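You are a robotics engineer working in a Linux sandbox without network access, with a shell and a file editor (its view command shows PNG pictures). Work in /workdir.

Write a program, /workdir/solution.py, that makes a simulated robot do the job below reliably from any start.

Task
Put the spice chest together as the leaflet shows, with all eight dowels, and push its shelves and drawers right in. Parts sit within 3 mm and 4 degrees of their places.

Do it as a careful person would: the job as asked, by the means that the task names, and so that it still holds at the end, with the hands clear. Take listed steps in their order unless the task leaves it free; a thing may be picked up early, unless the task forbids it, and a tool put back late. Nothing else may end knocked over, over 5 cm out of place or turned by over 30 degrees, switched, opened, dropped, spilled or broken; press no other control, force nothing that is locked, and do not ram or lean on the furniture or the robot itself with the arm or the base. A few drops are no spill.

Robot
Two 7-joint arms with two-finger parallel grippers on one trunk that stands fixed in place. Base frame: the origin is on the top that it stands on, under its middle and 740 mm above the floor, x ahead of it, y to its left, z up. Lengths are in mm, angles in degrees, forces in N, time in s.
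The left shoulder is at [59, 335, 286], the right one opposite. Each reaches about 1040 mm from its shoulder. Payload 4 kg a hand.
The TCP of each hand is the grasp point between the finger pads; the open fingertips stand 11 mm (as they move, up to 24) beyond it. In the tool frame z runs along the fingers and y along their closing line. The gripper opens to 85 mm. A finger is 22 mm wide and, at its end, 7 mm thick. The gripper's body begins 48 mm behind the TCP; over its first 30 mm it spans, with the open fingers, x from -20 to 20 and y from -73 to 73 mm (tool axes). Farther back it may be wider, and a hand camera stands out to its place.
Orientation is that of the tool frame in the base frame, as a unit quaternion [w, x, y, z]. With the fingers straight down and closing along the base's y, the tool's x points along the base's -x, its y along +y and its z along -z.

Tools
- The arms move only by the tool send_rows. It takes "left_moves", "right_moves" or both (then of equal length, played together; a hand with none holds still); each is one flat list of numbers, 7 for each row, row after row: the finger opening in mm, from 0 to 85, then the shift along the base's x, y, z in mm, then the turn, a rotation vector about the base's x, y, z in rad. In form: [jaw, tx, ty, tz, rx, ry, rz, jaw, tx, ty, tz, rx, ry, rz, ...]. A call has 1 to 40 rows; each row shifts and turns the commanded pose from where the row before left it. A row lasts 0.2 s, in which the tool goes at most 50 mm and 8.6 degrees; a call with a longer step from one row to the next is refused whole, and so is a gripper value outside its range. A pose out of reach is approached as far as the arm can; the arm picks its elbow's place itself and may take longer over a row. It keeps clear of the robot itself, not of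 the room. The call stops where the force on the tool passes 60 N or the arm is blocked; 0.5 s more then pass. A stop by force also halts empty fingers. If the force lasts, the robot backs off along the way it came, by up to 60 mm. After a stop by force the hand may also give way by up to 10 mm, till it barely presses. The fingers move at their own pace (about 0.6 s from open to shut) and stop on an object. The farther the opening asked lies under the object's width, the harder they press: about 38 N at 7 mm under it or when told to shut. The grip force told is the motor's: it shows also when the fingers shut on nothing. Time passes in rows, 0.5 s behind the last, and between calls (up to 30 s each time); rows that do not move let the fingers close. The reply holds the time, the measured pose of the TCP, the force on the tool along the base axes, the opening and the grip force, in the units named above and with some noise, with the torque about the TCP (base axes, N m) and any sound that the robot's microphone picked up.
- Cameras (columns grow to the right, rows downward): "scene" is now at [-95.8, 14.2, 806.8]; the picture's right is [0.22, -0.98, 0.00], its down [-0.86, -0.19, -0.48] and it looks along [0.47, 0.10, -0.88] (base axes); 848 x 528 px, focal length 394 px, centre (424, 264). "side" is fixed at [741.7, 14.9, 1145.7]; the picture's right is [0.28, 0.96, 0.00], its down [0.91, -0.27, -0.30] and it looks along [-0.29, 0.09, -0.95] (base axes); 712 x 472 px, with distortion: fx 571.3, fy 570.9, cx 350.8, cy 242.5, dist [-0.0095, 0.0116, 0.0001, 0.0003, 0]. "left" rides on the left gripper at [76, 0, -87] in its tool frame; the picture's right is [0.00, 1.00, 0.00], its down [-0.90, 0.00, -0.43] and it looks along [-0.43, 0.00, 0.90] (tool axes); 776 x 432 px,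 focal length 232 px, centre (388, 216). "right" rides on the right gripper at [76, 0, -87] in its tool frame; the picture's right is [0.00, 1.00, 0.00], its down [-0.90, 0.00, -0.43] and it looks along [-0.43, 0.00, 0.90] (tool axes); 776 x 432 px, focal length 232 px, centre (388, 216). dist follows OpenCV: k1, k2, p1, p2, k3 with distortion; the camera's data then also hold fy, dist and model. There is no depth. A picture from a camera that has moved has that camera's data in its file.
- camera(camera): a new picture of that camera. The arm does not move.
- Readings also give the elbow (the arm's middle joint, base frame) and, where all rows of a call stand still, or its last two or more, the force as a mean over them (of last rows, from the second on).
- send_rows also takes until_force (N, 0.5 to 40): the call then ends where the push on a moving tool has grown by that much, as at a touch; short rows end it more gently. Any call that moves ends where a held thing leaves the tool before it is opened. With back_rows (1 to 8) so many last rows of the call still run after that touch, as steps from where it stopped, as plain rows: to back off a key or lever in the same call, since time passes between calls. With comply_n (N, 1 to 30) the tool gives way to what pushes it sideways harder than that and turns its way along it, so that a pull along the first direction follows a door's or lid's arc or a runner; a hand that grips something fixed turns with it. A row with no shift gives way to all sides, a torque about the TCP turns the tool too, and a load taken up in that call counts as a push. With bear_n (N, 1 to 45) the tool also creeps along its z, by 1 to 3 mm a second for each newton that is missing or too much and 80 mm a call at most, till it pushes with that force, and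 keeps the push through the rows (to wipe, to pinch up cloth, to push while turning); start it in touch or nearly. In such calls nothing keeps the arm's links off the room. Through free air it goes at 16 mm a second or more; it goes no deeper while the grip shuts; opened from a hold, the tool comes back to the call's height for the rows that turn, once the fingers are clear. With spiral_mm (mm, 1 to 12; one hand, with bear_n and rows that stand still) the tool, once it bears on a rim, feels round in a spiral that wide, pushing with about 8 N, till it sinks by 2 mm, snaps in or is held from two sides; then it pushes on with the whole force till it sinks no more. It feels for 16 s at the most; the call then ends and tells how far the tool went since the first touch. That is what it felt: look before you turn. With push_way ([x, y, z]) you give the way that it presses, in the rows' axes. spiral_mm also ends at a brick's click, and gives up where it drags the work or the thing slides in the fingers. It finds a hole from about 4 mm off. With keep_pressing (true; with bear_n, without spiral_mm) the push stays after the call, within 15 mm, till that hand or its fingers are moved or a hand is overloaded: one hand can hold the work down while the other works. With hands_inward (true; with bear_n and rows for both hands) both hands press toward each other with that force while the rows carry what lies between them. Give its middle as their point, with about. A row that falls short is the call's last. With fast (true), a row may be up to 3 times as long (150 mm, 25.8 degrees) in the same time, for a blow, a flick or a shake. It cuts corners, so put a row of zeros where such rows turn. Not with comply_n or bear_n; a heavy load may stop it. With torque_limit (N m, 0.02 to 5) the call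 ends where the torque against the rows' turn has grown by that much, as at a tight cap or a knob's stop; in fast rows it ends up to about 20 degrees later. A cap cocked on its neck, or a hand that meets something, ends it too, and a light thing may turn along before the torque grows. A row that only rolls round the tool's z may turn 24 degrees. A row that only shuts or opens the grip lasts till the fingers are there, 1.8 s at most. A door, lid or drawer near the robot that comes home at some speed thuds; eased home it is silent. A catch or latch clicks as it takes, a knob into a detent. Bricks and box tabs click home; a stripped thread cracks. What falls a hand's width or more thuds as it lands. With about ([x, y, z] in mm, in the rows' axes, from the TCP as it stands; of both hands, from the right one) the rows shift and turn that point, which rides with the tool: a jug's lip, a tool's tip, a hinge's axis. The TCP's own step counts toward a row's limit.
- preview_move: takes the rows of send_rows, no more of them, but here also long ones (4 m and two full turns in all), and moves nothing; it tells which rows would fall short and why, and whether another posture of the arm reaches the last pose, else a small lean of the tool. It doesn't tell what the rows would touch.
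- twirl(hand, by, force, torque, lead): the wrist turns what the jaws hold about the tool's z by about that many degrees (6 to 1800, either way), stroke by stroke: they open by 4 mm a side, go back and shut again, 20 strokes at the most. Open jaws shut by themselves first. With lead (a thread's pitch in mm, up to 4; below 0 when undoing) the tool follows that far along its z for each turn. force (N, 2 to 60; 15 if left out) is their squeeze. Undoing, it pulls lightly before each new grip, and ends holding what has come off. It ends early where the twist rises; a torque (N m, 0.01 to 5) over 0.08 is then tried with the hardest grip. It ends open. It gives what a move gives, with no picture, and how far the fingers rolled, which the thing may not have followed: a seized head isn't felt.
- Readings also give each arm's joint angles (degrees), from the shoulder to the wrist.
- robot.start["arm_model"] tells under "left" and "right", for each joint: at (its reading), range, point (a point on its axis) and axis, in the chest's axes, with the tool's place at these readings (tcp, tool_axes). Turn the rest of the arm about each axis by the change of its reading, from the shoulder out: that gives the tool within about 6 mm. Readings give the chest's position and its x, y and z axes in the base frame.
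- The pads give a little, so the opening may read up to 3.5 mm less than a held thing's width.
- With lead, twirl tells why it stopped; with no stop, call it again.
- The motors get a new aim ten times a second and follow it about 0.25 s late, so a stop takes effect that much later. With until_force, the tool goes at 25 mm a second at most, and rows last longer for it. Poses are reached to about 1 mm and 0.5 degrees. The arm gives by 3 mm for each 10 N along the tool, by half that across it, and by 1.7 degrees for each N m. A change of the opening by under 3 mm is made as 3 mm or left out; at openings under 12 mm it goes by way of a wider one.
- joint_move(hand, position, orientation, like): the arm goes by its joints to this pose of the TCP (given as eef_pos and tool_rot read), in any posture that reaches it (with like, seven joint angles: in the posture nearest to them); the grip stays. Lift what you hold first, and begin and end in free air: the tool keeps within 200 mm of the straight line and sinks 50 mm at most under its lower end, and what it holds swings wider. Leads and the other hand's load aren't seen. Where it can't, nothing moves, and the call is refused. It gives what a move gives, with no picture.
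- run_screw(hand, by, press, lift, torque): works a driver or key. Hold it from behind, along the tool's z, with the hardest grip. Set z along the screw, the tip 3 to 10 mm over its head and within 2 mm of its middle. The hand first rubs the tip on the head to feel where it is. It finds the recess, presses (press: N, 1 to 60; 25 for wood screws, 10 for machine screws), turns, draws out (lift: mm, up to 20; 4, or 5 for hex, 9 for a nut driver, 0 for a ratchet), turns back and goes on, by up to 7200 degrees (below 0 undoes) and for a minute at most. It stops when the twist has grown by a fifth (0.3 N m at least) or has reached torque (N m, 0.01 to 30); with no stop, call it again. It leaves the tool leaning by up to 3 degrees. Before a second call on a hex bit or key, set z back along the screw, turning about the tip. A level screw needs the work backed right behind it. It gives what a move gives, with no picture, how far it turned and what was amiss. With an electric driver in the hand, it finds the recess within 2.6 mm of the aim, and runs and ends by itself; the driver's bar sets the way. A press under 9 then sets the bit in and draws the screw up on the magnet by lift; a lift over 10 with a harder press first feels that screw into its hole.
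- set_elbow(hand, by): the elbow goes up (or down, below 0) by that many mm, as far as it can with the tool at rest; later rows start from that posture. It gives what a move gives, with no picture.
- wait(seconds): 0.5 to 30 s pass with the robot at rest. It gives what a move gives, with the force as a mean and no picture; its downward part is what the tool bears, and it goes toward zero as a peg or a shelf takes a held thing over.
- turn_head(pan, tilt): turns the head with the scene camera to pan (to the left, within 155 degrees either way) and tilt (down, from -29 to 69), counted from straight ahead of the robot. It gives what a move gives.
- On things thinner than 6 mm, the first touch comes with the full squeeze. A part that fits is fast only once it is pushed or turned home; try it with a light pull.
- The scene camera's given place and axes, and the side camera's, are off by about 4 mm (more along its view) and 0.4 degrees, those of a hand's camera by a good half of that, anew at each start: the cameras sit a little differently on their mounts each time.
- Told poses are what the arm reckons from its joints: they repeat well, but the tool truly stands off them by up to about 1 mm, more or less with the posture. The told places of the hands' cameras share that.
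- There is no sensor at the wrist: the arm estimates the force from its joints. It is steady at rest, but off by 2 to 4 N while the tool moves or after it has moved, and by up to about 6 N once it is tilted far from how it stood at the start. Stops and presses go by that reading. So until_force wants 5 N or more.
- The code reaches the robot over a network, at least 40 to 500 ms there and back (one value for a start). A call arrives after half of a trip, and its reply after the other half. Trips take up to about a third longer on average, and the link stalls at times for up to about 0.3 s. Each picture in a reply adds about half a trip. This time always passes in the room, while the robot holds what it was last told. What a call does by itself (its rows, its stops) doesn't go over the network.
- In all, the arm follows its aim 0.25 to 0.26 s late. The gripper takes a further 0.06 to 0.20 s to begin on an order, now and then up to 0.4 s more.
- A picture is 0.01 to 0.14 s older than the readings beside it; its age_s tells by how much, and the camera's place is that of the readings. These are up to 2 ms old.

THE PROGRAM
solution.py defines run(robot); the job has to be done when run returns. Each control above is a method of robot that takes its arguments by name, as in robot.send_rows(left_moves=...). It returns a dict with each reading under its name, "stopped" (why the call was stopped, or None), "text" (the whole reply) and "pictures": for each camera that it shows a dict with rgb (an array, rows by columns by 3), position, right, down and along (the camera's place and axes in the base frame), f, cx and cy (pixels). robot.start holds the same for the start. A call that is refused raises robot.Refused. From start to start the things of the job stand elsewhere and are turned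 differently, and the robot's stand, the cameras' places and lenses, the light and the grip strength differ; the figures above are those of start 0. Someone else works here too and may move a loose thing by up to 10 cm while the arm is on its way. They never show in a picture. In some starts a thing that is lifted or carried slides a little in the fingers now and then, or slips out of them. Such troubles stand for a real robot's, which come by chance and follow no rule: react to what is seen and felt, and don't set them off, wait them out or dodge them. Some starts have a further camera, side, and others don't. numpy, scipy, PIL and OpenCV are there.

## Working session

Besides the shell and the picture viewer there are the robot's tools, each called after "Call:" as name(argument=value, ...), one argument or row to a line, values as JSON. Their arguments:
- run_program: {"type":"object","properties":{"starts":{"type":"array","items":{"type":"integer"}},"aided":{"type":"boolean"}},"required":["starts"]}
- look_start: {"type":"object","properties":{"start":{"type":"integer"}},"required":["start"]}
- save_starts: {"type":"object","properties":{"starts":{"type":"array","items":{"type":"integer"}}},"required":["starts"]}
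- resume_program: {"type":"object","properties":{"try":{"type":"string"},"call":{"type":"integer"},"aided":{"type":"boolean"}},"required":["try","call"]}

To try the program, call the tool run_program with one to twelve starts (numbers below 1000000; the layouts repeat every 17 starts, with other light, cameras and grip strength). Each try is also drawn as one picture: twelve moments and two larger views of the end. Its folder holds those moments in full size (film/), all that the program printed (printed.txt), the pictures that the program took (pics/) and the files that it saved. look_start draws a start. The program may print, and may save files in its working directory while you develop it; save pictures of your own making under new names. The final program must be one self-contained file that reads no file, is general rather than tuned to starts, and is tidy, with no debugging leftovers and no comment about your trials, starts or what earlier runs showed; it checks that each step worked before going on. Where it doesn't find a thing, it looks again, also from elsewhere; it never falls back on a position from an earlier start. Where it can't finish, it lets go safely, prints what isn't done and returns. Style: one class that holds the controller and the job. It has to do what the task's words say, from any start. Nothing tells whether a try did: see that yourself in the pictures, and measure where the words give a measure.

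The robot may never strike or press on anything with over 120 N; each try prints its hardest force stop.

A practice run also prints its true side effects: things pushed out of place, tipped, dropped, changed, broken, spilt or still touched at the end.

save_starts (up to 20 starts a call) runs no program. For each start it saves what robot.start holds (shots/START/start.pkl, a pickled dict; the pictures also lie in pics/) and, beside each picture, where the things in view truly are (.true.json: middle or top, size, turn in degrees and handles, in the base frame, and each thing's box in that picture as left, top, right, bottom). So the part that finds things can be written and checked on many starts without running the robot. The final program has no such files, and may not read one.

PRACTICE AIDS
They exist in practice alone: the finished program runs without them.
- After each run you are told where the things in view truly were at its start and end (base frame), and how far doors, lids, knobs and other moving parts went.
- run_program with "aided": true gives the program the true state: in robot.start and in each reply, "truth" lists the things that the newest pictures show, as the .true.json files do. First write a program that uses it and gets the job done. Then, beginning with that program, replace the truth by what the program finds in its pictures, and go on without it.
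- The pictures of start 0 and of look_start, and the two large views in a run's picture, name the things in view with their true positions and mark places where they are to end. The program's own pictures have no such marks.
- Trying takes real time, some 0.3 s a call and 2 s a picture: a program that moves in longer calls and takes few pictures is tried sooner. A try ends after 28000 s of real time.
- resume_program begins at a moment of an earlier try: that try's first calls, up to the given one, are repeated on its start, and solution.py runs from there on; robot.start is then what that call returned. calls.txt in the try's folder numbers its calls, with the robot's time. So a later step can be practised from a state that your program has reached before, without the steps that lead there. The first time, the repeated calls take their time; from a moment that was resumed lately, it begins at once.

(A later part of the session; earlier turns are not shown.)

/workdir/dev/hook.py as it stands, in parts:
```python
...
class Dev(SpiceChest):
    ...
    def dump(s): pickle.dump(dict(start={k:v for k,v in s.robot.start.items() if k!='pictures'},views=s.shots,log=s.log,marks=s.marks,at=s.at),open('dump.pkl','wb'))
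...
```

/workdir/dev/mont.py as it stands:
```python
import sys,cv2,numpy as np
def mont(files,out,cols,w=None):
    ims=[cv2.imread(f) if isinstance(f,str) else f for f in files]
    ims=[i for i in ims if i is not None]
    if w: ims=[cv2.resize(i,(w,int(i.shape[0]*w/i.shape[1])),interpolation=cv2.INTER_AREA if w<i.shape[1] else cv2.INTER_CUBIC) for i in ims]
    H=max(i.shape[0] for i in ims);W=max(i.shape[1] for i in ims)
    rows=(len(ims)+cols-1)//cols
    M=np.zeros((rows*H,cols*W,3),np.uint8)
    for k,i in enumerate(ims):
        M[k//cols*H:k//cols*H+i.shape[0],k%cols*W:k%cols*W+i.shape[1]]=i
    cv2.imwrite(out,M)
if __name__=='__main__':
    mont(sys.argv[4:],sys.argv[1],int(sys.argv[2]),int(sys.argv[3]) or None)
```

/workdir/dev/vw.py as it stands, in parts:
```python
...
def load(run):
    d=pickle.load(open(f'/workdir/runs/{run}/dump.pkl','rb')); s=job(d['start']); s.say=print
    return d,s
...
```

```bash
cd /workdir && cat src/50_handle.py src/60_job.py src/70_run.py
```

```text
    # ------------------------------------------------------------------ taking and holding

    def approach(self, grasp):
        return [grasp @ shift(-40, 0, -65), grasp @ shift(z=-38), grasp]

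    def picks(self, hand, name, grips, pose, skip=()):
        """For each grip, the cost of taking a part from that pose, the like grip to use and the first posture."""
        handling = HANDLING[self.kind(name)]
        alike = np.array([[each @ grip for each in handling['alike']] for grip in grips])
        cost, postures = self.rate(hand, [[*self.approach(grasp), shift(z=handling['lift']) @ grasp]
                                          for grasp in pose @ alike.reshape(-1, 4, 4)], handling['jaw'], [name, *skip])
        best = cost.reshape(alike.shape[:2]).argmin(1) + np.arange(len(grips)) * alike.shape[1]
        slant = 1 - np.abs(np.array(grips)[:, :3, 2]).max(1)
        return cost[best] + 15 * slant, alike.reshape(-1, 4, 4)[best], postures[best]

    def choose(self, name, path, grips=None):
        """The cost, hand, grip and first posture that best take a part from where it is along a path."""
        handling = HANDLING[self.kind(name)]
        options = [(np.inf, None, None, None)]
        for hand in HANDS:
            for cost, grip, posture in zip(*self.picks(hand, name, grips or handling['grips'], self.where[name])):
                if cost < min(option[0] for option in options):
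                    place, _ = self.rate(hand, [[pose @ alike @ grip for pose in path] for alike in handling['alike']],
                                         handling['width'] + 10, [name], posture)
                    options.append((cost + place.min(), hand, grip, posture))
        return min(options, key=lambda option: option[0])

    def holder(self, name):
        return next((hand for hand, held in self.held.items() if held and held[0] == name), None)

    def take(self, name, path, grips=None):
        """Picks a part up so that it can follow the path; returns the hand."""
        if self.holder(name):
            return self.holder(name)
        handling = HANDLING[self.kind(name)]
        cost, hand, grip, posture = self.choose(name, path, grips)
        if not np.isfinite(cost):
            raise Unfinished(f'neither hand can take the {name} to its place')
        self.say('take', name, hand, 'cost %.1f' % cost)
        self.travel(hand, posture)
        planned, views = self.where[name], [self.snap(hand)]
        if (len(self.riders(name)) > 1 or self.kind(name) != 'dowel') and self.sight(name, views) < LIKELY:
            self.astray.add(self.group[name])
            raise Unfinished(f'the {name} is not where it was')
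        self.refine(name, views, (1, 1, 1, 0.5, 0.5, 0.5))
        if self.apart(planned, self.where[name]) > 12:
            raise Unfinished(f'the {name} has been moved')
        _, before, grasp = self.approach(self.where[name] @ grip)
        self.glide(hand, before, jaw=handling['jaw'])
        if self.go(hand, grasp, until_force=12):
            self.settle(hand, grasp, 0.6, 2)
            self.grip(hand, 0)
        self.origin.setdefault(name, (self.group[name], inverse(self.where[self.group[name]]) @ self.where[name]))
        self.group[name] = name
        if abs(self.state[hand + '_opening'] - handling['width']) > 2:
            self.grip(hand, handling['jaw'])
            self.glide(hand, before)
            self.astray.add(name)
            raise Unfinished(f'the {name} is not between the fingers')
        off = inverse(grasp) @ self.tool(hand)
        self.held[hand] = name, grip @ shift(off[0, 3], 0, off[2, 3])
        self.glide(hand, shift(z=handling['lift']) @ self.aim[hand], step=15)
        return hand

    def check_grip(self, hand, views):
        """Measures how the held part sits in the fingers."""
        name, grip = self.held[hand]
        leeway, steps = (3, 0.4, 3, 0.6, 3, 0.6), SLIPS
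        if self.kind(name) == 'dowel':
            views = [dict(views[0], clear=np.ones_like(views[0]['clear']))]
            leeway, steps = (0, 0, 3, 0, 0, 0), SLIPS[~SLIPS[:, [0, 4]].any(1)]
        pads = self.tool(hand) @ shift(z=12)
        members = {name: inverse(pads) @ self.where[name]}
        pose, quality, count = self.match(members, pads, views, leeway, steps, 0.9)
        self.say('   grip q %.2f %d' % (quality, count), change(shift(), inverse(pads) @ pose))
        if quality >= LIKELY:
            self.where[name] = pose @ members[name]
            self.held[hand] = name, inverse(self.where[name]) @ self.tool(hand)

    def bring(self, hand, path):
        """Carries the held part to the start of a path, in whichever of its like poses suits the arm."""
        name, grip = self.held[hand]
        handling = HANDLING[self.kind(name)]
        grips = [alike @ grip for alike in handling['alike']]
        cost, postures = self.rate(hand, [[pose @ each for pose in path] for each in grips], handling['width'] + 10,
                                   self.riders(name))
        if not np.isfinite(cost).any():
            raise Unfinished(f'the {hand} hand cannot bring the {name} to its place')
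        self.held[hand] = name, grips[cost.argmin()]
        self.travel(hand, postures[cost.argmin()])

    def release(self, hand, group, back=45):
        """Lets go of the held part, which from now on moves with that group."""
        name, _ = self.held[hand]
        self.held[hand] = None
        self.group[name] = group
        self.grip(hand, HANDLING[self.kind(name)]['width'] + 12)
        self.glide(hand, self.aim[hand] @ shift(z=-back), step=25)

    # ------------------------------------------------------------------ fitting parts

    def lead_in(self, name, offset):
        """A sliding part's pose in the chest when its leading edge is at that offset from its opening."""
        sliding = SLIDING[self.kind(name)]
        lift = shift(z=1.2 * (self.kind(name) == 'drawer'))
        return lift @ PLACES[name] @ sliding['lead'] @ shift(z=-sliding['way']) @ offset @ inverse(sliding['lead'])

    def path(self, name, chest=None):
        """The poses that a part passes on its last way in."""
        kind = self.kind(name)
        if kind in SLIDING:
            poses = [self.lead_in(name, shift(z=depth)) for depth in (-16, 10, SLIDING[kind]['held'])]
        elif kind == 'top':
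            poses = [shift(0, y, z) @ PLACES[name] for y, z in ((-115, 40), (0, 25), (0, 0))]
        else:
            poses = [shift(z=z) @ PLACES[name] for z in (45, 24, 0)]
        return [(self.where['plinth'] if chest is None else chest) @ pose for pose in poses]

    def offset(self, name):
        """How far a part is from its place, along and about the chest's axes."""
        return change(shift(), inverse(self.where['plinth'] @ PLACES[name]) @ self.where[name])

    def align(self, hand, place):
        """Looks at the held part and the chest, and brings the part to a pose in the chest; returns the trim."""
        self.check_grip(hand, self.track(hand))
        return self.settle(hand, self.where['plinth'] @ place @ self.held[hand][1])

    def slide_in(self, hand):
        """Feeds the held part into its opening, corner by corner, and slides it on."""
        name = self.held[hand][0]
        sliding = SLIDING[self.kind(name)]
        half, wall = sliding['half'], sliding['wall']
        lead = self.where[name] @ sliding['lead']
        first = np.sign(lead[:3, 0] @ (carry(self.tool(hand), CAMERA) - lead[:3, 3])) or 1

        def place(x, depth, lean, y=0.0, twist=0.0):
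            return self.lead_in(name, shift(first * x, y, depth) @ turn('z', twist) @ turn('y', -first * lean)
                                @ shift(-first * half))

        for attempt in range(4):
            self.align(hand, place(wall - 2.5, -6, 4))
            trim = self.align(hand, place(wall - 2.5, -3, 4))
            waves = (0.9 + 0.5 * attempt) * np.sin(np.arange(25) * np.pi / 3)
            poses = [place(wall - 2.5, depth, 4, y) for depth, y in zip(np.linspace(-1.5, 4, 25), waves)]
            poses += [place(wall - 1, 4.5, 3.5), place(wall + 0.5, 4.5, 3)]
            poses += [place(wall + 0.5, 4.5, lean, 0, np.degrees(y / (2 * half)))
                      for lean, y in zip(np.linspace(2.6, 0, 25), waves)]
            poses += [place(half, depth, 0) for depth in (6, 8, 10, 12)]
            trim = trim @ self.where['plinth']
            self.go(hand, *[trim @ pose @ self.held[hand][1] for pose in poses])
            self.check_grip(hand, self.track(hand))
            off = inverse(self.where['plinth'] @ place(half, 0, 0) @ sliding['lead']) @ self.where[name] @ sliding['lead']
            corners = carry(off, [(-half, 0, 0), (half, 0, 0)])
            self.say('   corners', corners.ravel(), 'lag', change(self.aim[hand], self.tool(hand)), self.force(hand))
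            if corners[:, 2].min() > 7:
                break
            self.glide(hand, shift(*-20 * lead[:3, 2]) @ self.aim[hand], step=10)
        else:
            raise Unfinished(f'the {name} does not go into its opening')
        direction = (self.where['plinth'] @ place(half, 0, 0) @ sliding['lead'])[:3, 2]
        rest = sliding['held'] - corners[:, 2].mean()
        start = self.aim[hand]
        self.go(hand, shift(*direction * rest) @ start, step=12)
        self.say('   slid', change(self.aim[hand], self.tool(hand)), self.force(hand))

    def pushes(self, name):
        """Poses of the shut fingers against a part's front, in its frame."""
        poses = []
        for pitch, yaw, roll in lattice((22, 35, 48), (0, 30, -30, 55, -55), (0, 90, -90)):
            pose = turn('z', yaw) @ turn('x', -90 - pitch) @ turn('z', roll - 90)
            ends = carry(pose, lattice((-11, 11), (-7, 7), (tip(0),)))
            touch = ends[ends[:, 1] > ends[:, 1].max() - 0.5].mean(0)
            spot = (0, -54, 4) if self.kind(name) == 'shelf' else (28 if yaw >= 0 else -28, -54, 24)
            poses.append(shift(*(spot - touch)) @ pose)
        return poses

    def choose_push(self, name, out):
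        """The cost, hand, pose on the part and first posture that best push it in from so far out."""
        pushes, options = self.pushes(name), []
        home = self.where['plinth'] @ PLACES[name]
        for hand in HANDS:
            cost, postures = self.rate(hand, [[home @ shift(y=-y) @ push for y in (out + 25, out / 2, 0)]
                                              for push in pushes], 0, [name])
            cost += [4 * (1 - push[1, 2]) for push in pushes]
            options.append((cost.min(), hand, pushes[cost.argmin()], postures[cost.argmin()]))
        return min(options, key=lambda option: option[0])

    def push_home(self, name):
        """Pushes a shelf or a drawer right in with the shut fingers."""
        home = self.where['plinth'] @ PLACES[name]
        cost, hand, push, posture = self.choose_push(name, -(inverse(home) @ self.where[name])[1, 3])
        self.say('push', name, hand, 'cost %.1f' % cost, push[:3, 2], push[:3, 0])
        if not np.isfinite(cost):
            raise Unfinished(f'neither hand can push the {name} in')
        self.travel(hand, posture)
        self.grip(hand, 0)
        for attempt in range(5):
            views = self.track(hand)
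            self.refine(name, views, (1, 4, 0.5, 1, 0.5, 1), lattice((0,), range(-20, 21, 2), *[(0,)] * 4))
            home, out = self.where['plinth'] @ PLACES[name], -self.offset(name)[1]
            self.say('   out', self.offset(name))
            if attempt and out < 1.5:
                return
            self.go(hand, home @ shift(y=-out - 6) @ push, step=20)
            self.go(hand, home @ shift(y=-8) @ push, home @ shift(y=-3) @ push, home @ shift(y=1.5 + attempt) @ push,
                    step=8, pause=1)
            self.say('   pushed', change(self.aim[hand], self.tool(hand)), self.force(hand))
            self.where[name] = home
            self.glide(hand, home @ shift(y=-45) @ push)
        raise Unfinished(f'the {name} does not go right in')

    def set_down(self, hand, pins):
        """Presses the held side or top down onto dowels that stand out so far."""
        name = self.held[hand][0]
        self.align(hand, shift(z=pins + 12) @ PLACES[name])
        for x, y in ((0, 0), (0, 1.5), (0, -1.5), (1.5, 0), (-1.5, 0)):
            hover = shift(x, y, pins + 4) @ PLACES[name]
            trim = self.align(hand, hover)
            start = self.where['plinth'] @ hover @ self.held[hand][1]
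            self.press(hand, start, SINK, 3, pins + 8, 19, trim)
            self.check_grip(hand, self.track(hand))
            self.say('   seat', self.offset(name))
            if self.offset(name)[2] < pins - 6 and np.abs(self.offset(name)[3:]).max() < 3:
                return
            self.glide(hand, shift(z=3) @ start)
        raise Unfinished(f'the {name} does not go onto its dowels')

    def press_down(self, name, place, spot):
        """Presses on a spot of a part with the shut fingers until it is at its place in the chest."""
        def touch(yaw):
            return shift(*carry(self.where['plinth'] @ place, spot)) @ turn('z', yaw) @ DOWN @ shift(z=-tip(0))

        out = (self.where[name] - self.where['plinth'] @ place)[2, 3]
        hand = min(HANDS, key=lambda hand: np.linalg.norm((self.tool(hand) - touch(0))[:3, 3]))
        yaw = heading(self.tool(hand)) + 180
        if self.apart(self.tool(hand), shift(z=out + 25) @ touch(yaw)) > 15:
            yaws, options = np.arange(0, 360, 30), []
            for hand in HANDS:
                cost, postures = self.rate(hand, [[shift(z=z) @ touch(yaw) for z in (out + 25, 0)] for yaw in yaws], 0, [name])
                options.append((cost.min(), hand, yaws[cost.argmin()], postures[cost.argmin()]))
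            cost, hand, yaw, posture = min(options, key=lambda option: option[0])
            if not np.isfinite(cost):
                raise Unfinished(f'neither hand can press on the {name}')
            self.travel(hand, posture)
            self.track(hand)
        self.grip(hand, 0)
        for limit in (38, 46, 52):
            start = shift(z=out + 5) @ touch(yaw)
            out += 5 - self.press(hand, start, SINK, 3, out + 11, limit, self.settle(hand, start, 1, 2))
            self.say('   stands out', out)
            if out < 1.2:
                break
        self.where[name] = self.where['plinth'] @ shift(z=max(out, 0)) @ place
        self.glide(hand, shift(z=out + 25) @ touch(yaw))
        if out < -4:
            self.group[name] = name
            self.astray.add(name)
            raise Unfinished(f'the {name} is missing from its place')
        if out > 2:
            raise Unfinished(f'the {name} does not go right down')

    def plug(self, hand, host, hole):
        """Starts the held dowel in a hole of a part of the chest, and lets go of it."""
        name = self.held[hand][0]
        for aside in (0, 2, -2):
            views = self.track(hand)
            self.check_grip(hand, views)
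            if host != 'plinth':
                self.refine(host, views[:1], (0.3, 0.5, 0.3, 0.2, 0.5, 0.3))
            mouth = self.where[host] @ shift(*hole)
            start = shift(*mouth[:3, 3]) @ turn('z', heading(self.where[name])) @ shift(z=3) @ self.held[hand][1] @ shift(aside)
            self.press(hand, start, SINK, 4, 10, 16, self.settle(hand, start))
            self.check_grip(hand, [self.snap(hand)])
            depth = (mouth - self.where[name])[2, 3]
            self.say('   depth', depth)
            if depth > 2.5:
                self.where[name] = mouth @ shift(z=-depth)
                return self.release(hand, 'plinth', 32)
            self.glide(hand, shift(z=25) @ start)
        raise Unfinished(f'the {name} does not go into its hole')

    # ------------------------------------------------------------------ the job

    def peg(self, host, hole):
        """Sets a dowel into a hole and presses it home."""
        mouth = self.where[host] @ shift(*hole)
        dowels = [name for name in self.group if self.kind(name) == 'dowel']
        name = min(dowels, key=lambda name: np.linalg.norm((self.where[name] - mouth)[:3, 3]))
        if self.group[name] != 'plinth' or np.linalg.norm((self.where[name] - mouth)[:3, 3]) > 30:
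            outside = self.chart([self.table])
            name = max((name for name in dowels if self.group[name] != 'plinth'),
                       key=lambda name: (self.group[name] == name, outside(self.where[name][:3, 3])))
            path = [mouth @ shift(z=z) for z in (35, 3, -10)]
            hand = self.take(name, path)
            self.bring(hand, path)
            self.plug(hand, host, hole)
        home = self.where[host] @ shift(*hole) @ shift(z=-DEPTHS[self.kind(host)])
        self.press_down(name, inverse(self.where['plinth']) @ home, (0, 0, 35))

    def mount_part(self, name):
        """Takes a side, the back, a shelf, the top or a drawer to its place."""
        kind = self.kind(name)
        if self.group[name] != 'plinth':
            if kind in ('top', 'drawer') and not self.holder(name) and self.choose(name, self.path(name))[0] > 20:
                self.fetch(name)
            hand = self.take(name, self.path(name))
            self.bring(hand, self.path(name))
            self.mark(name + ' brought')
            if kind in SLIDING:
                self.slide_in(hand)
            else:
                self.set_down(hand, 35 - DEPTHS['plinth' if kind == 'side' else 'side'])
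                for dowel in self.riders('plinth'):
                    if self.kind(dowel) == 'dowel' and (kind == 'top' or np.linalg.norm(
                            (self.where[dowel] - self.where[name])[:2, 3]) < 50):
                        del self.where[dowel], self.group[dowel]
            self.release(hand, 'plinth')
            if kind == 'back':
                self.refine(name, self.track(hand), (0.5, 0.5, 4, 0, 0.5, 0), lattice((0,), (0,), range(0, 41, 2), *[(0,)] * 3))
        if kind in ('shelf', 'drawer'):
            self.push_home(name)
        else:
            self.say('   offset', self.offset(name))
            if self.offset(name)[2] > 1.5 or kind == 'top':
                self.press_down(name, PLACES[name], {'side': (0, -5, 148), 'back': (0, 0, 147), 'top': (0, 22, 54)}[kind])
        self.where[name] = self.where['plinth'] @ PLACES[name]
        self.show(kind, 'plinth')

    def mount_drawer(self):
        """Puts in the drawer that is easiest to get at."""
        begun = [name for name in DRAWERS if self.holder(name) or self.group[name] == 'plinth' and self.offset(name)[1] < -0.1]
        rest = [name for name in DRAWERS if self.group[name] != 'plinth']
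        self.mount_part(begun[0] if begun else min(rest, key=lambda name: self.choose(name, self.path(name))[0]))

    def steps(self):
        yield 'survey', self.survey
        for hand in HANDS:
            yield f'camera {hand}', lambda: self.calibrate(hand)
        for number, hole in enumerate(HOLES['plinth']):
            yield f'plinth dowel {number}', lambda: self.peg('plinth', hole)
        yield 'site', self.position
        for name in ('side left', 'side right', 'back', 'shelf 0', 'shelf 1'):
            yield name, lambda: self.mount_part(name)
        for host in ('side left', 'side right'):
            for number, hole in enumerate(HOLES['side']):
                yield f'{host} dowel {number}', lambda: self.peg(host, hole)
        yield 'top', lambda: self.mount_part('top')
        for number in range(3):
            yield f'drawer {number}', self.mount_drawer

    def persist(self, step, tries=6):
        """Does a step; after a mishap it finds out how things stand and tries again."""
        for left in range(tries - 1, -1, -1):
            try:
                for name in sorted(self.astray):
                    self.find_again(name)
                    self.astray.remove(name)
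                if self.group:
                    self.review()
                return step()
            except Unfinished as mishap:
                self.say('MISHAP', mishap)
                self.mark(f'mishap {self.n}')
                self.aim = {hand: self.tool(hand) for hand in HANDS}
                if not left:
                    raise
```

```bash
cd /workdir && cat dev/hook.py dev/body.py dev/mk.sh dev/lg.sh dev/vw.py dev/ed.py; ls runs/020_start35 runs/020_start35/film
```

```text
import pickle, time, glob
np.set_printoptions(precision=2,suppress=True,linewidth=220)
MID={'dowel':(0,0,17.5),'side':(0,0,74),'back':(0,0,73.5),'shelf':(0,0,4),'top':(0,0,27),'drawer':(0,-9,21.5),'plinth':(0,0,13)}
class Dev(SpiceChest):
    last=None
    def __init__(s,robot):
        s.log=[]; s.shots=[]; s.truth=robot.start.get('truth'); s.n=0; s.out=open('log.txt','w'); s.marks={}; s.at={}
        super().__init__(robot)
    def say(s,*a): print('%d@%.0f'%(s.n,s.state['clock']),*a,file=s.out,flush=True)
    def call(s,control,**k):
        s.n+=1
        try: ok=super().call(control,**k)
        except Unfinished: s.say('LOST',control,s.state['stopped'],[(h,s.tool(h)[:3,3].round()) for h in HANDS],[l[:100] for l in s.state['text'].split('\n') if 'sound' in l or 'thud' in l]); raise
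        if not ok: s.say('STOP',control,s.state['stopped'],[l[:160] for l in s.state['text'].split('\n') if not l.startswith(('left_','right_','chest ','head ','clock','left joints','right joints','stopped'))])
        return ok
    def rep(s,a,start):
        s.say('     '+' | '.join('%.1f %s %s'%((inverse(start)@l['tool'])[2,3],(change(start,l['tool'])[:3]@start[:3,:2]).round(1),(l['F']@start[:3,:3]).round().astype(int)) for l in s.log[a:]).replace('  ',' ').replace('[ ','['))
    def press(s,h,start,*a,**k):
        n=len(s.log); r=super().press(h,start,*a,**k); s.say('     ',' '.join('%.1f/%d'%(start[2,3]-l['tool'][2,3],l['F'][2]) for l in s.log[n:]),'side',(s.log[-2]['tool']-start)[:2,3].round(1),s.log[-2]['F'][:2].round()); return r
    def auto(s):
        here=np.r_[s.tool('left')[:3,3],s.tool('right')[:3,3]]
        for f in sorted(glob.glob('/workdir/runs/*/dump.pkl'),reverse=True):
            m=pickle.load(open(f,'rb'))
            for tag,at in m.get('at',{}).items():
                if np.abs(at-here).max()<.6:
                    s.__dict__.update(pickle.loads(m['marks'][tag])); s.say('restored',f,tag); return tag
    def go(s,h,*goals,**k):
        r=super().go(h,*goals,**k); goal=goals[-1]
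        s.log.append(dict(n=s.n,h=h,goal=goal,tool=s.tool(h),q=s.joints(h),F=s.force(h),T=s.state[h+'_ft_torque'],op=s.state[h+'_opening'],t=s.state['clock'],ok=r)); return r
    def snap(s,h):
        s.n+=1; r=s.robot.camera(camera=h); p=r['pictures'][h]; s.truth=r.get('truth',s.truth) if h in HANDS else s.truth; s.htruth=r.get('truth')
        s.shots.append(dict(p,n=s.n,hand=h,q={k:s.joints(k) for k in HANDS},jaw={k:s.state[k+'_opening'] for k in HANDS},where=dict(s.where),group=dict(s.group),mount=s.mount[h].copy(),held=s.held.get(h),helds=dict(s.held),tool=s.tool(h) if h in HANDS else None,tools={k:s.tool(k) for k in HANDS},truth=s.htruth))
        if h in HANDS and s.held[h] and s.truth and s.held[h][0]!=s.last:
            name=s.held[h][0]; k=s.kind(name); c=carry(s.where[name],MID[k]); T=[t for t in s.truth if k in t['name']]
            if T: t=min(T,key=lambda t:np.linalg.norm(t['centre']-c)); s.say('   HELD off',name,((t['centre']-c)@s.tool(h)[:3,:3]).round(1),'yaw',round((t['yaw']-heading(s.where[name])+45)%90-45),'tilt',t['tilt'])
        if h in HANDS: s.last=s.held[h] and s.held[h][0]
        return s.view(h,p)
    def show(s,*names):
        s.say('   truth',[(t['name'][-6:],[int(v) for v in t['centre']],int(t['yaw']),t['tilt'],t['foot_top_z']) for t in s.truth or [] if any(n in t['name'] for n in names)])
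    def mark(s,tag):
        s.marks[tag]=pickle.dumps({k:v for k,v in s.__dict__.items() if k not in('robot','state','log','shots','out','marks','at','outlines','truth')}); s.at[tag]=np.r_[s.tool('left')[:3,3],s.tool('right')[:3,3]]; s.say('MARK',tag)
    def restore(s,f,tag): s.__dict__.update(pickle.loads(pickle.load(open(f,'rb'))['marks'][tag]))
    def dump(s): pickle.dump(dict(start={k:v for k,v in s.robot.start.items() if k!='pictures'},views=s.shots,log=s.log,marks=s.marks,at=s.at),open('dump.pkl','wb'))
def xy(T): return np.r_[T[:3,3],heading(T)]
def run(robot):
    s=Dev(robot)
    try: body(s)
    except BaseException as e:
        import traceback; s.say(traceback.format_exc()[-1500:]); print('FAILED',repr(e)[:200])
    finally: s.dump()
def body(s):
    tag=s.auto() if s.state['clock']>1 else None
    done=s.__dict__.get('done',0) if tag else 0
    for k,(name,step) in enumerate(s.steps()):
        if k<done: continue
        s.done=k; s.persist(step); s.done=k+1; s.mark(name)
    for h in HANDS: s.travel(h,s.rest(h))
    print('ALL DONE')
#!/bin/bash
cd /workdir; cat src/*.py dev/hook.py $1 > solution.py; python3 -m py_compile solution.py
#!/bin/bash
cd /workdir; date; n=$(ls runs | tail -1 | cut -d_ -f1); for d in runs/${n}_*; do echo "== $d"; grep -E "${2:-.}" $d/log.txt | cut -c1-${1:-220}; done
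"""vw.py run n [n...] : overlay of known things on the snaps with these call numbers (state after the snap = next snap's where if -a)"""
import sys; sys.path.insert(0,'/workdir/dev')
from off import *
def load(run):
    d=pickle.load(open(f'/workdir/runs/{run}/dump.pkl','rb')); s=job(d['start']); s.say=print
    return d,s
def getv(d,s,n):
    v=[v for v in d['views'] if v['n']==n][0]
    s.where=dict(v['where']); s.group=dict(v['group']); h=v['hand']; s.mount[h]=v['mount'].copy(); s.held=dict(v.get('helds') or {**dict.fromkeys(HANDS),h:v['held']}); s.state=dict(s.state)
    for k,T in (v.get('tools') or {h:v['tool']}).items():
        x,y,z,w=Rotation.from_matrix(T[:3,:3]).as_quat(); s.state[k+'_eef_pos']=T[:3,3]; s.state[k+'_tool_rot']=[w,x,y,z]
    return mkview(s,h,v,v['q'],v['jaw']),v
if __name__=='__main__':
    d,s=load(sys.argv[1]); ims=[]
    for n in sys.argv[2:]:
        raw=n.endswith('r'); V,v=getv(d,s,int(n.rstrip('r')))
        names=s.riders('plinth')+[x[0] for x in s.held.values() if x]
        ims.append(overlay(s,V,{} if raw else {k:s.where[k] for k in names},2,not raw))
    cv2.imwrite('/tmp/m.png',np.vstack(ims))
def sub(f,a,b,c=1):
    t=open(f).read(); assert a in t,(f,a); open(f,'w').write(t.replace(a,b,c))
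def between(f,a,b,new):
    t=open(f).read(); i=t.index(a); j=t.index(b,i) if b else len(t); open(f,'w').write(t[:i]+new+t[j:])
runs/020_start35:
calls.txt
dump.pkl
film
film.png
log.txt
pics
printed.txt
solution.py

runs/020_start35/film:
00_0s.png
01_170s.png
02_411s.png
03_505s.png
04_649s.png
05_726s.png
06_793s.png
07_855s.png
08_872s.png
09_920s.png
10_947s.png
11_955s.png
```

View /workdir/runs/020_start35/film.png

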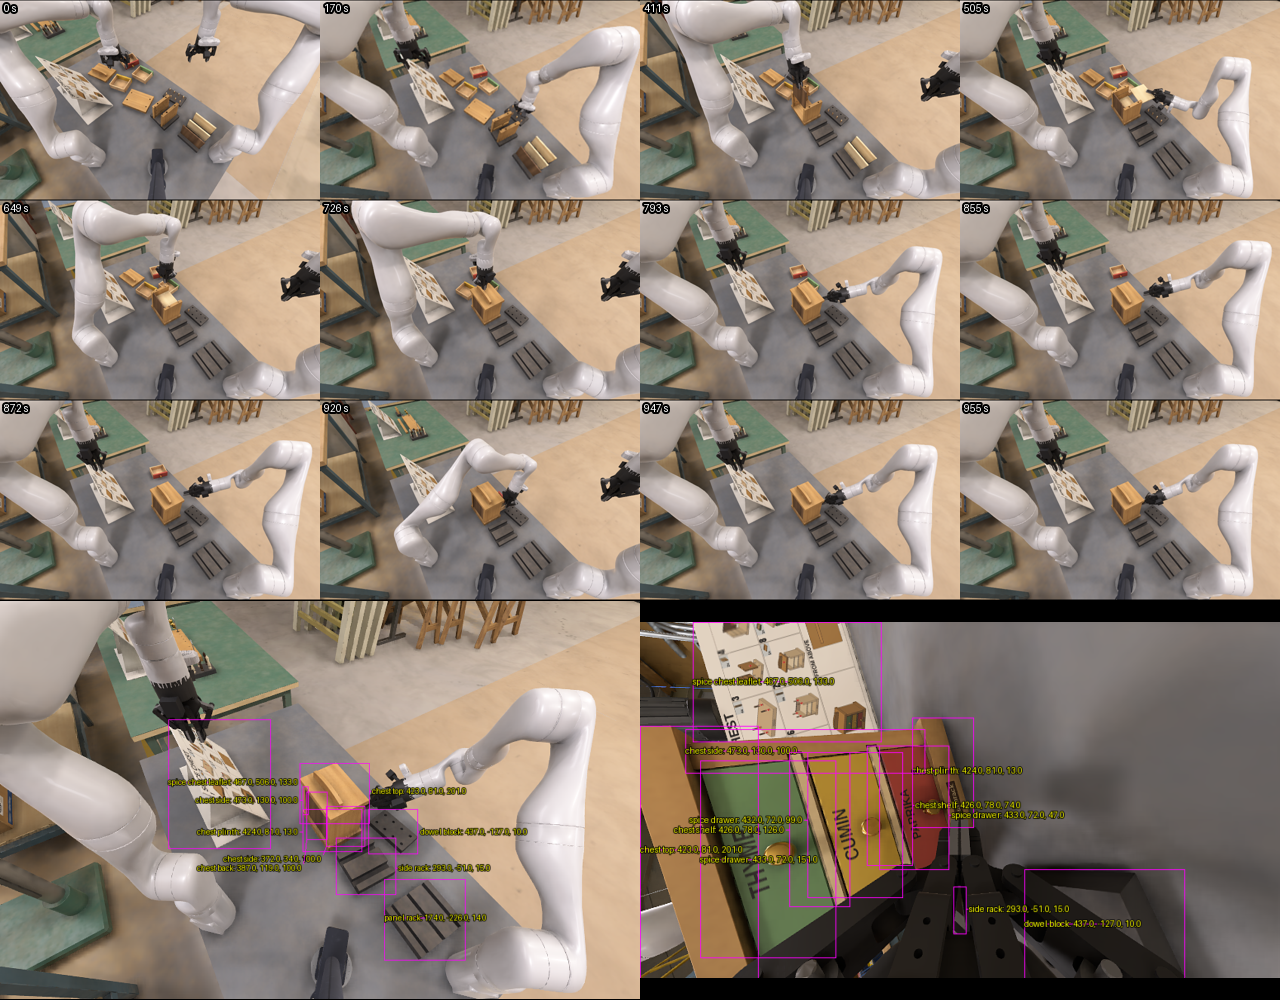

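```bash
cd /workdir && python3 dev/vw.py 020_start35 620 620r 635
```

```text
Traceback (most recent call last):
  File "/workdir/dev/vw.py", line 16, in <module>
    raw=n.endswith('r'); V,v=getv(d,s,int(n.rstrip('r')))
                             ~~~~^^^^^^^^^^^^^^^^^^^^^^^^
  File "/workdir/dev/vw.py", line 8, in getv
    v=[v for v in d['views'] if v['n']==n][0]
      ~~~~~~~~~~~~~~~~~~~~~~~~~~~~~~~~~~~~^^^
IndexError: list index out of range
```

```bash
cd /workdir && cat dev/off.py; python3 - <<'E'
import pickle
d=pickle.load(open('runs/020_start35/dump.pkl','rb'))
print([(v['n'],v['hand']) for v in d['views'] if v['n']>595])
E
python3 dev/vw.py 020_start35 621 621r 679
```

```text
import sys,glob,pickle,types,numpy as np,cv2,time,json
np.set_printoptions(precision=2,suppress=True,linewidth=220)
sys.path.insert(0,'/workdir/dev')
from mont import mont
SRC=''.join(open(f).read() for f in sorted(glob.glob('/workdir/src/*.py')))
open('/tmp/core.py','w').write(SRC); sys.path.insert(0,'/tmp')
import core
from core import *
def job(start): return SpiceChest(types.SimpleNamespace(start=start))
def mkview(s,h,pic,q,jaw=None):
    s.state=dict(s.state)
    for k in HANDS: s.state[k+'_joint angles']=q[k]
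    if isinstance(jaw,dict): s.state.update({k+'_opening':j for k,j in jaw.items()})
    elif jaw is not None: s.state[h+'_opening']=jaw
    return s.view(h,pic)
def survey(f):
    d=pickle.load(open(f,'rb')); s=job(d['start'])
    return s,[mkview(s,v['hand'],v,v['q']) for v in d['views']],d['start'].get('truth')
def overlay(s,v,poses,zoom=2,mask=True,crop=None):
    im=cv2.resize(np.clip(v['rgb'],0,255).astype(np.uint8)[:,:,::-1],None,fx=zoom,fy=zoom,interpolation=cv2.INTER_CUBIC)
    if mask:
        cs,_=cv2.findContours(cv2.resize(v['clear'],None,fx=zoom,fy=zoom,interpolation=0),cv2.RETR_LIST,cv2.CHAIN_APPROX_SIMPLE); cv2.drawContours(im,cs,-1,(255,0,255),1)
    al={**s.where,**poses}; sol=s.solids([n for n in al if s.kind(n)!='dowel'],al); P=[]
    for n,T in poses.items():
        o=s.outlines[s.kind(n)].copy(); o[:,:3]=carry(T,o[:,:3]); o[:,3:12]=(o[:,3:12].reshape(-1,3)@T[:3,:3].T).reshape(-1,9)
        e=s.edges(v,o,sol,2)
        if e:
            for p in s.project(v,o[e['index'],:3]): cv2.circle(im,(int((p[0]*zoom-.5)*8),int((p[1]*zoom-.5)*8)),8,(255,255,0),-1,cv2.LINE_AA,3); P.append(p*zoom)
    if crop and P:
        a=np.maximum(np.min(P,0)-crop,0).astype(int); b=(np.max(P,0)+crop).astype(int); im=im[a[1]:b[1],a[0]:b[0]]
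    return im
def xy(T): return np.r_[T[:3,3],heading(T)]
def truth_groups(tr):
    g=lambda n:[t for t in tr if t['name']==n]; F=lambda p,yaw:shift(p[0],p[1],0)@turn('z',yaw); o={}
    t=g('chest plinth')[0]; o['plinth']=F(t['centre'],t['yaw'])
    if g('chest top'): t=g('chest top')[0]; o['top']=F(t['centre'],t['yaw'])
    if g('spice drawer'): t=g('spice drawer')[0]; o['drawer red']=F(t['centre'],t['yaw'])@shift(0,9,0)
    t=g('fluted dowel'); o['block']=F(np.mean([u['centre'] for u in t],0),t[0]['yaw'])
    t=g('chest side'); o['siderack']=F(np.mean([u['centre'] for u in t],0),t[0]['yaw'])
    t=g('chest shelf'); o['shelfrack']=F(np.mean([u['centre'] for u in t],0),t[0]['yaw'])@shift(0,29,0)
    return o
def members(G):
    return {n:T@p for g,T in G.items() for n,p in GROUPS[g].items()}
def layout(n):
    d=pickle.load(open(f'/workdir/dev/lay/lay_start{n}.pkl','rb')); s=job(d['start']); s.where=d['where']; s.group=d['group']; s.say=lambda *a:None
    for h in HANDS: s.state[h+'_joint angles']=s.rest(h)
    s.table=np.concatenate(s.footprints([n for n in s.where if n not in FIXED]))
    return s
def plan_view(s,extra=(),title='',k=0.36):
    im=np.full((int(1200*k),int(1450*k),3),255,np.uint8); P=lambda p:(int((800-p[1])*k),int((1050-p[0])*k))
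    def box(pose,half,col):
        c=carry(pose,lattice((-1,1),(-1,1),(-1,1))*half); cv2.polylines(im,[cv2.convexHull(np.array([P(p) for p in c]))],True,col,1,cv2.LINE_AA)
    for n in s.where:
        col={'plinth':(255,0,0),'drawer':(0,0,255),'top':(0,140,0)}.get(s.kind(n),(90,90,90))
        for pose,half in s.solids([n]): box(pose,half,col)
    T=s.where['plinth']; cv2.arrowedLine(im,P(T[:3,3]),P(carry(T,(0,-110,0))),(255,0,0),2)
    for h in HANDS: cv2.circle(im,P(s.arms[h]['shoulder']),int(52*k),(0,0,0),2)
    for T,col in extra: box(T,np.array([86,65,1]),col); cv2.arrowedLine(im,P(T[:3,3]),P(carry(T,(0,-110,0))),col,1)
    cv2.putText(im,title,(5,15),0,.5,(0,0,0),1); return im
[(598, 'left'), (599, 'scene'), (601, 'left'), (602, 'scene'), (607, 'left'), (608, 'scene'), (616, 'right'), (617, 'scene'), (621, 'right'), (622, 'scene'), (626, 'right'), (627, 'scene'), (631, 'right'), (632, 'scene'), (636, 'right'), (637, 'scene'), (641, 'scene'), (644, 'left'), (653, 'left'), (654, 'scene'), (658, 'left'), (659, 'scene'), (666, 'left'), (667, 'scene'), (674, 'right'), (675, 'scene'), (679, 'right'), (680, 'scene'), (684, 'right'), (685, 'scene'), (689, 'right'), (690, 'scene'), (694, 'right'), (695, 'scene'), (699, 'scene'), (702, 'left'), (710, 'left'), (711, 'scene'), (716, 'left'), (717, 'scene'), (724, 'left'), (725, 'scene'), (733, 'right'), (734, 'scene'), (738, 'right'), (739, 'scene'), (743, 'right'), (744, 'scene'), (748, 'right'), (749, 'scene'), (753, 'right'), (754, 'scene'), (758, 'scene')]
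```

View /tmp/m.png

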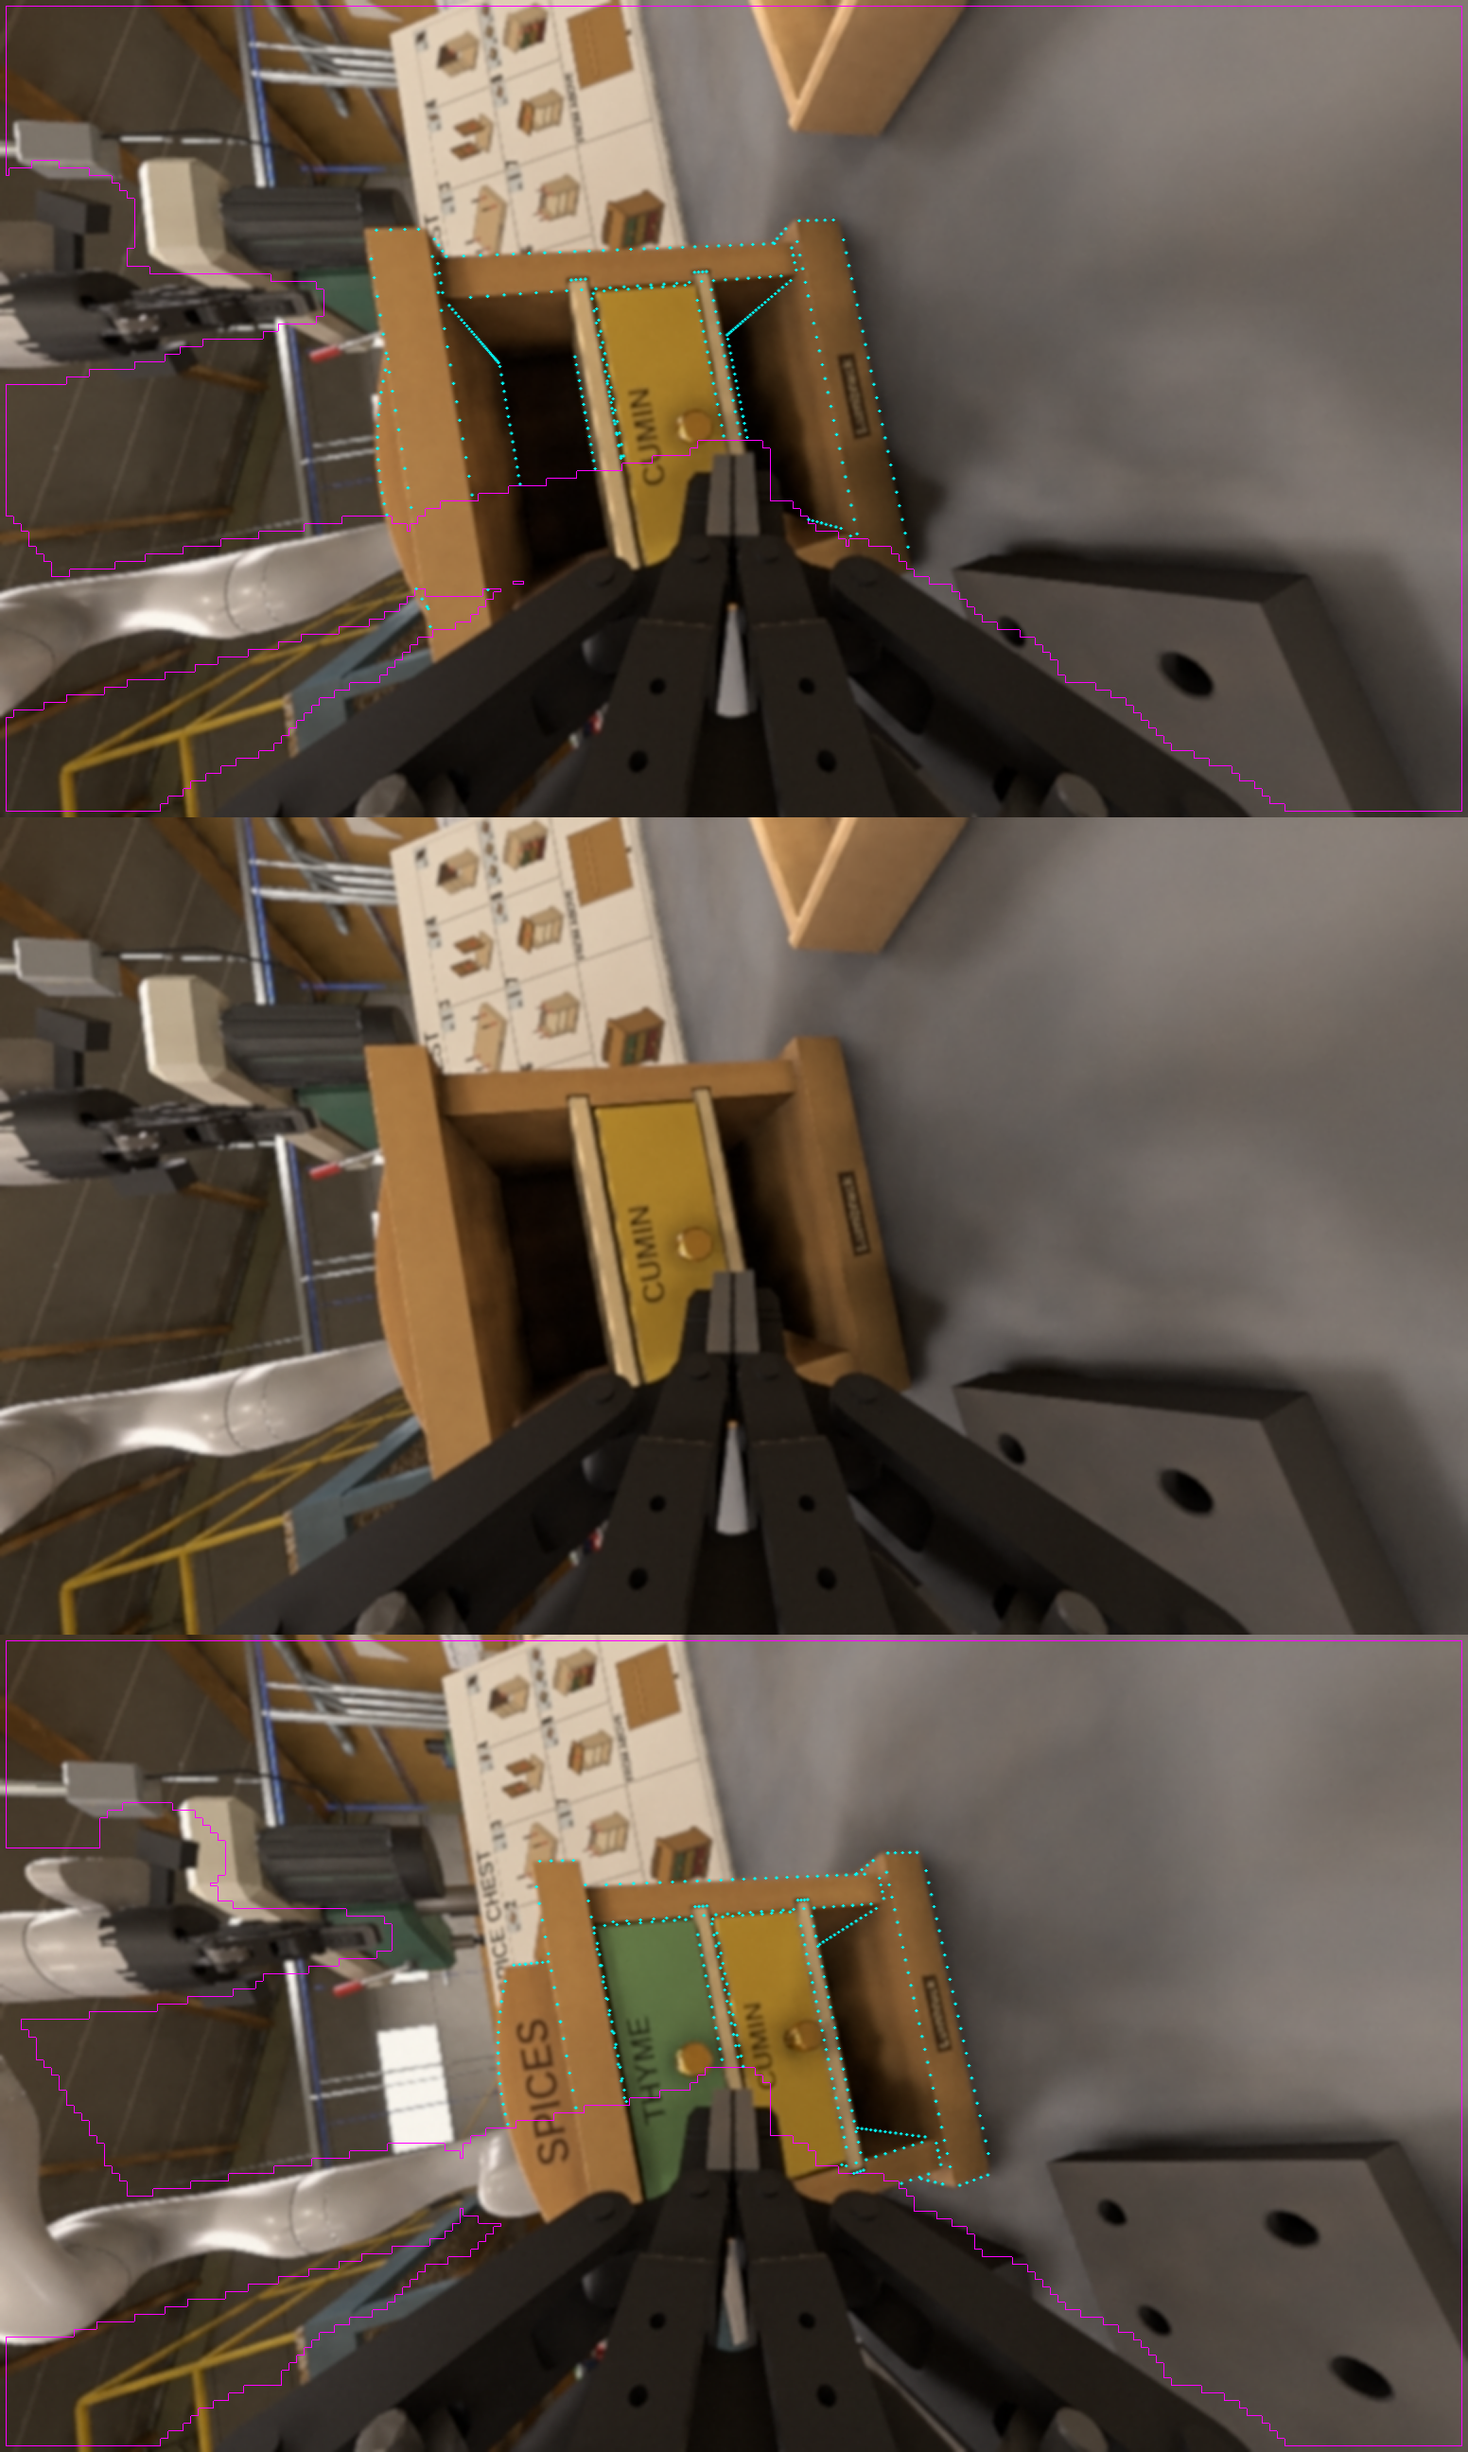

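```bash
cd /workdir && cat > dev/moves.py <<'E'
import sys,pickle,numpy as np
for run in sys.argv[1:]:
    d=pickle.load(open(f'/workdir/runs/{run}/dump.pkl','rb'))
    last={}; print('==',run)
    for v in d['views']:
        if v['hand']!='scene' or not v['truth']: continue
        held=[h[0].split()[0] for h in v['helds'].values() if h]
        cur={}
        for t in v['truth']: cur.setdefault(t['name'],[]).append(np.r_[t['centre'],t['yaw']])
        for k,ps in cur.items():
            if any(x in k for x in ('dowel block','rack','plinth','chest top','drawer','leaflet')) and not any(h in k and 'rack' not in k and 'block' not in k for h in held):
                for p in ps:
                    if k in last:
                        q=min(last[k],key=lambda q:np.linalg.norm(q[:3]-p[:3]))
                        if np.linalg.norm(q[:3]-p[:3])>3.5 and p[2]<(140 if 'leaf' in k else 40): print(v['n'],k,q,p)
                last[k]=(ps+last.get(k,[]))[:12] if 'drawer' in k else ps
E
python3 dev/moves.py 020_start35 020_start38 020_start39 020_start42; sed -n '/^3[0-9][0-9]@/p' runs/020_start38/log.txt | cut -c1-170 | grep -v -E 'register|sight plinth' | head -50
```

```text
== 020_start35
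138 spice drawer [786. 210.  21. -57.] [572. 252.  21.  67.]
138 spice drawer [786. 210.  21. -57.] [652.  94.  21.  55.]
215 chest plinth [413. 121.  13.  66.] [424.  81.  13.  44.]
328 spice drawer [572. 252.  21.  67.] [652.  94.  21.  55.]
== 020_start38
210 chest plinth [454.  77.  13. 117.] [466.  34.  13.   0.]
== 020_start39
209 chest plinth [421. 114.  13.  44.] [342. 163.  13.  59.]
== 020_start42
205 chest plinth [ 536.    2.   13. -106.] [467.  28.  13.  11.]
252 spice drawer [ 856.  298.   21. -126.] [549. 298.  21.  33.]
252 spice drawer [ 856.  298.   21. -126.] [716. 166.  21.  52.]
300@393    grip q 0.88 201 [ 0.09 -0.28  0.3  -0.09  0.36 -0.1 ]
300@393    seat [ 1.13 -0.64  0.03  0.27 -0.65  0.23]
302@395    offset [ 1.13 -0.64  0.03  0.27 -0.65  0.23]
302@395    truth [('plinth', [466, 34, 13], 0, 0, [0.0, 26.0]), ('t side', [396, 36, 100], 0, 0, [26.0, 174.0]), ('t side', [536, 34, 100], 180, 180, [26.0, 174.0])]
302@395 MARK side right
303@395    seek ['stand'] [0.91 0.96 1.26 0.96]
303@395    review stand 0.72 217 merit 1.26
303@395 take back left cost 5.8
307@405    sight back left 0.91 209 [ 1.86 -0.95  0.58 -0.67]
307@405    refine back 0.92 56 [-0.01  0.02 -0.03 -0.02  0.    0.04]
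315@419 MARK back brought
316@419    HELD off back [ 0.5 -0.4  0.6] yaw 0 tilt 0
317@419    grip q 0.86 105 [-1.23 -0.35 -1.67  0.11  0.18  0.14]
320@420    grip q 0.88 107 [-0.01 -0.31  0.24  0.02  0.13  0.09]
325@434    grip q 0.91 95 [ 0.01  0.18  0.56 -0.09 -0.11  0.03]
325@434    corners [-67.09   0.58  11.78  65.91   0.18  11.59] lag [-0.78 -0.36  0.99  0.13 -0.11  0.25] [ 1.5 -2.5 -1.9]
326@437    slid [-1.01  0.09  1.9   0.24  0.01  0.14] [ 0.3 -2.4  3.3]
330@439    refine back 0.96 54 [-0.03  0.04  0.27  0.   -0.1  -0.  ]
330@439    offset [-1.14  0.38  1.19  0.15 -0.06  0.06]
330@439    truth [('plinth', [466, 34, 13], 0, 0, [0.0, 26.0]), ('t back', [467, 87, 100], 179, 0, [26.0, 173.0])]
330@439 MARK back
331@439 take shelf 0 right cost 10.2
334@446    sight shelf 0 right 0.95 189 [0.32 0.8  0.25 0.12]
334@446    refine shelf 0 0.97 77 [-0.31 -0.15  0.03  0.06 -0.02  0.  ]
343@461 MARK shelf 0 brought
344@461    HELD off shelf 0 [-0.1  0.4  0.2] yaw 0 tilt 0
345@461    grip q 0.93 130 [-0.07 -0.09  1.15 -0.07 -0.07  0.05]
351@464    grip q 0.96 135 [ 1.17 -0.13 -0.78  0.1   0.2  -0.07]
356@478    grip q 0.95 105 [-0.11 -0.09 -0.4   0.08  0.09  0.05]
356@478    corners [-66.26   0.02  10.28  66.74   0.04   9.6 ] lag [-0.54 -1.55 -0.46  0.1  -0.06 -0.09] [-2.5 -4.9 -4.9]
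357@479    slid [ 0.21 -1.51  0.07 -0.07 -0.   -0.01] [-2.6 -6.6 -4.7]
359@481 push shelf 0 right cost 1.2 [-0.46  0.8  -0.37] [0.87 0.5  0.  ]
364@485    refine shelf 0 0.94 119 [-0.17  0.19 -0.5   1.47 -0.02 -0.16]
364@485    out [  0.47 -65.76  -0.29   1.46   0.04  -0.37]
366@489    pushed [-0.09  0.17  0.25 -0.09 -0.26 -0.03] [-2.1 -3.6 -0.9]
369@490    refine shelf 0 0.97 64 [ 0.7   0.06  0.18  0.33  0.13 -0.6 ]
369@490    out [ 0.7   0.06  0.18  0.33  0.13 -0.6 ]
369@490    truth [('plinth', [466, 34, 13], 0, 0, [0.0, 26.0]), (' shelf', [465, 30, 74], -1, 0, [70.0, 78.0]), (' shelf', [182, -187, 62], 43, 90, [8.0, 116.0])]
369@490 MARK shelf 0
370@490    seek ['drawer red'] [1.66 1.24 0.95 0.9 ]
370@490    review drawer red 0.54 258 merit 1.66
370@490    MOVED drawer red [-8.6   2.72  0.    0.    0.    0.75]
370@490    seek ['stand'] [1.28 0.94 0.93 0.94]
370@490    review stand 0.75 216 merit 1.28
370@490 take shelf 1 right cost 7.2
373@496    sight shelf 1 right 0.89 146 [-0.01  0.1   0.1  -0.01]
373@496    refine shelf 1 1.00 75 [-0.36 -0.16  0.12  0.08  0.04  0.07]
380@509 MARK shelf 1 brought
381@509    HELD off shelf 1 [ 0.3 -0.2  0.6] yaw 0 tilt 0
382@509    grip q 0.92 129 [ 1.29 -0.14 -0.25 -0.08 -0.02  0.03]
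```

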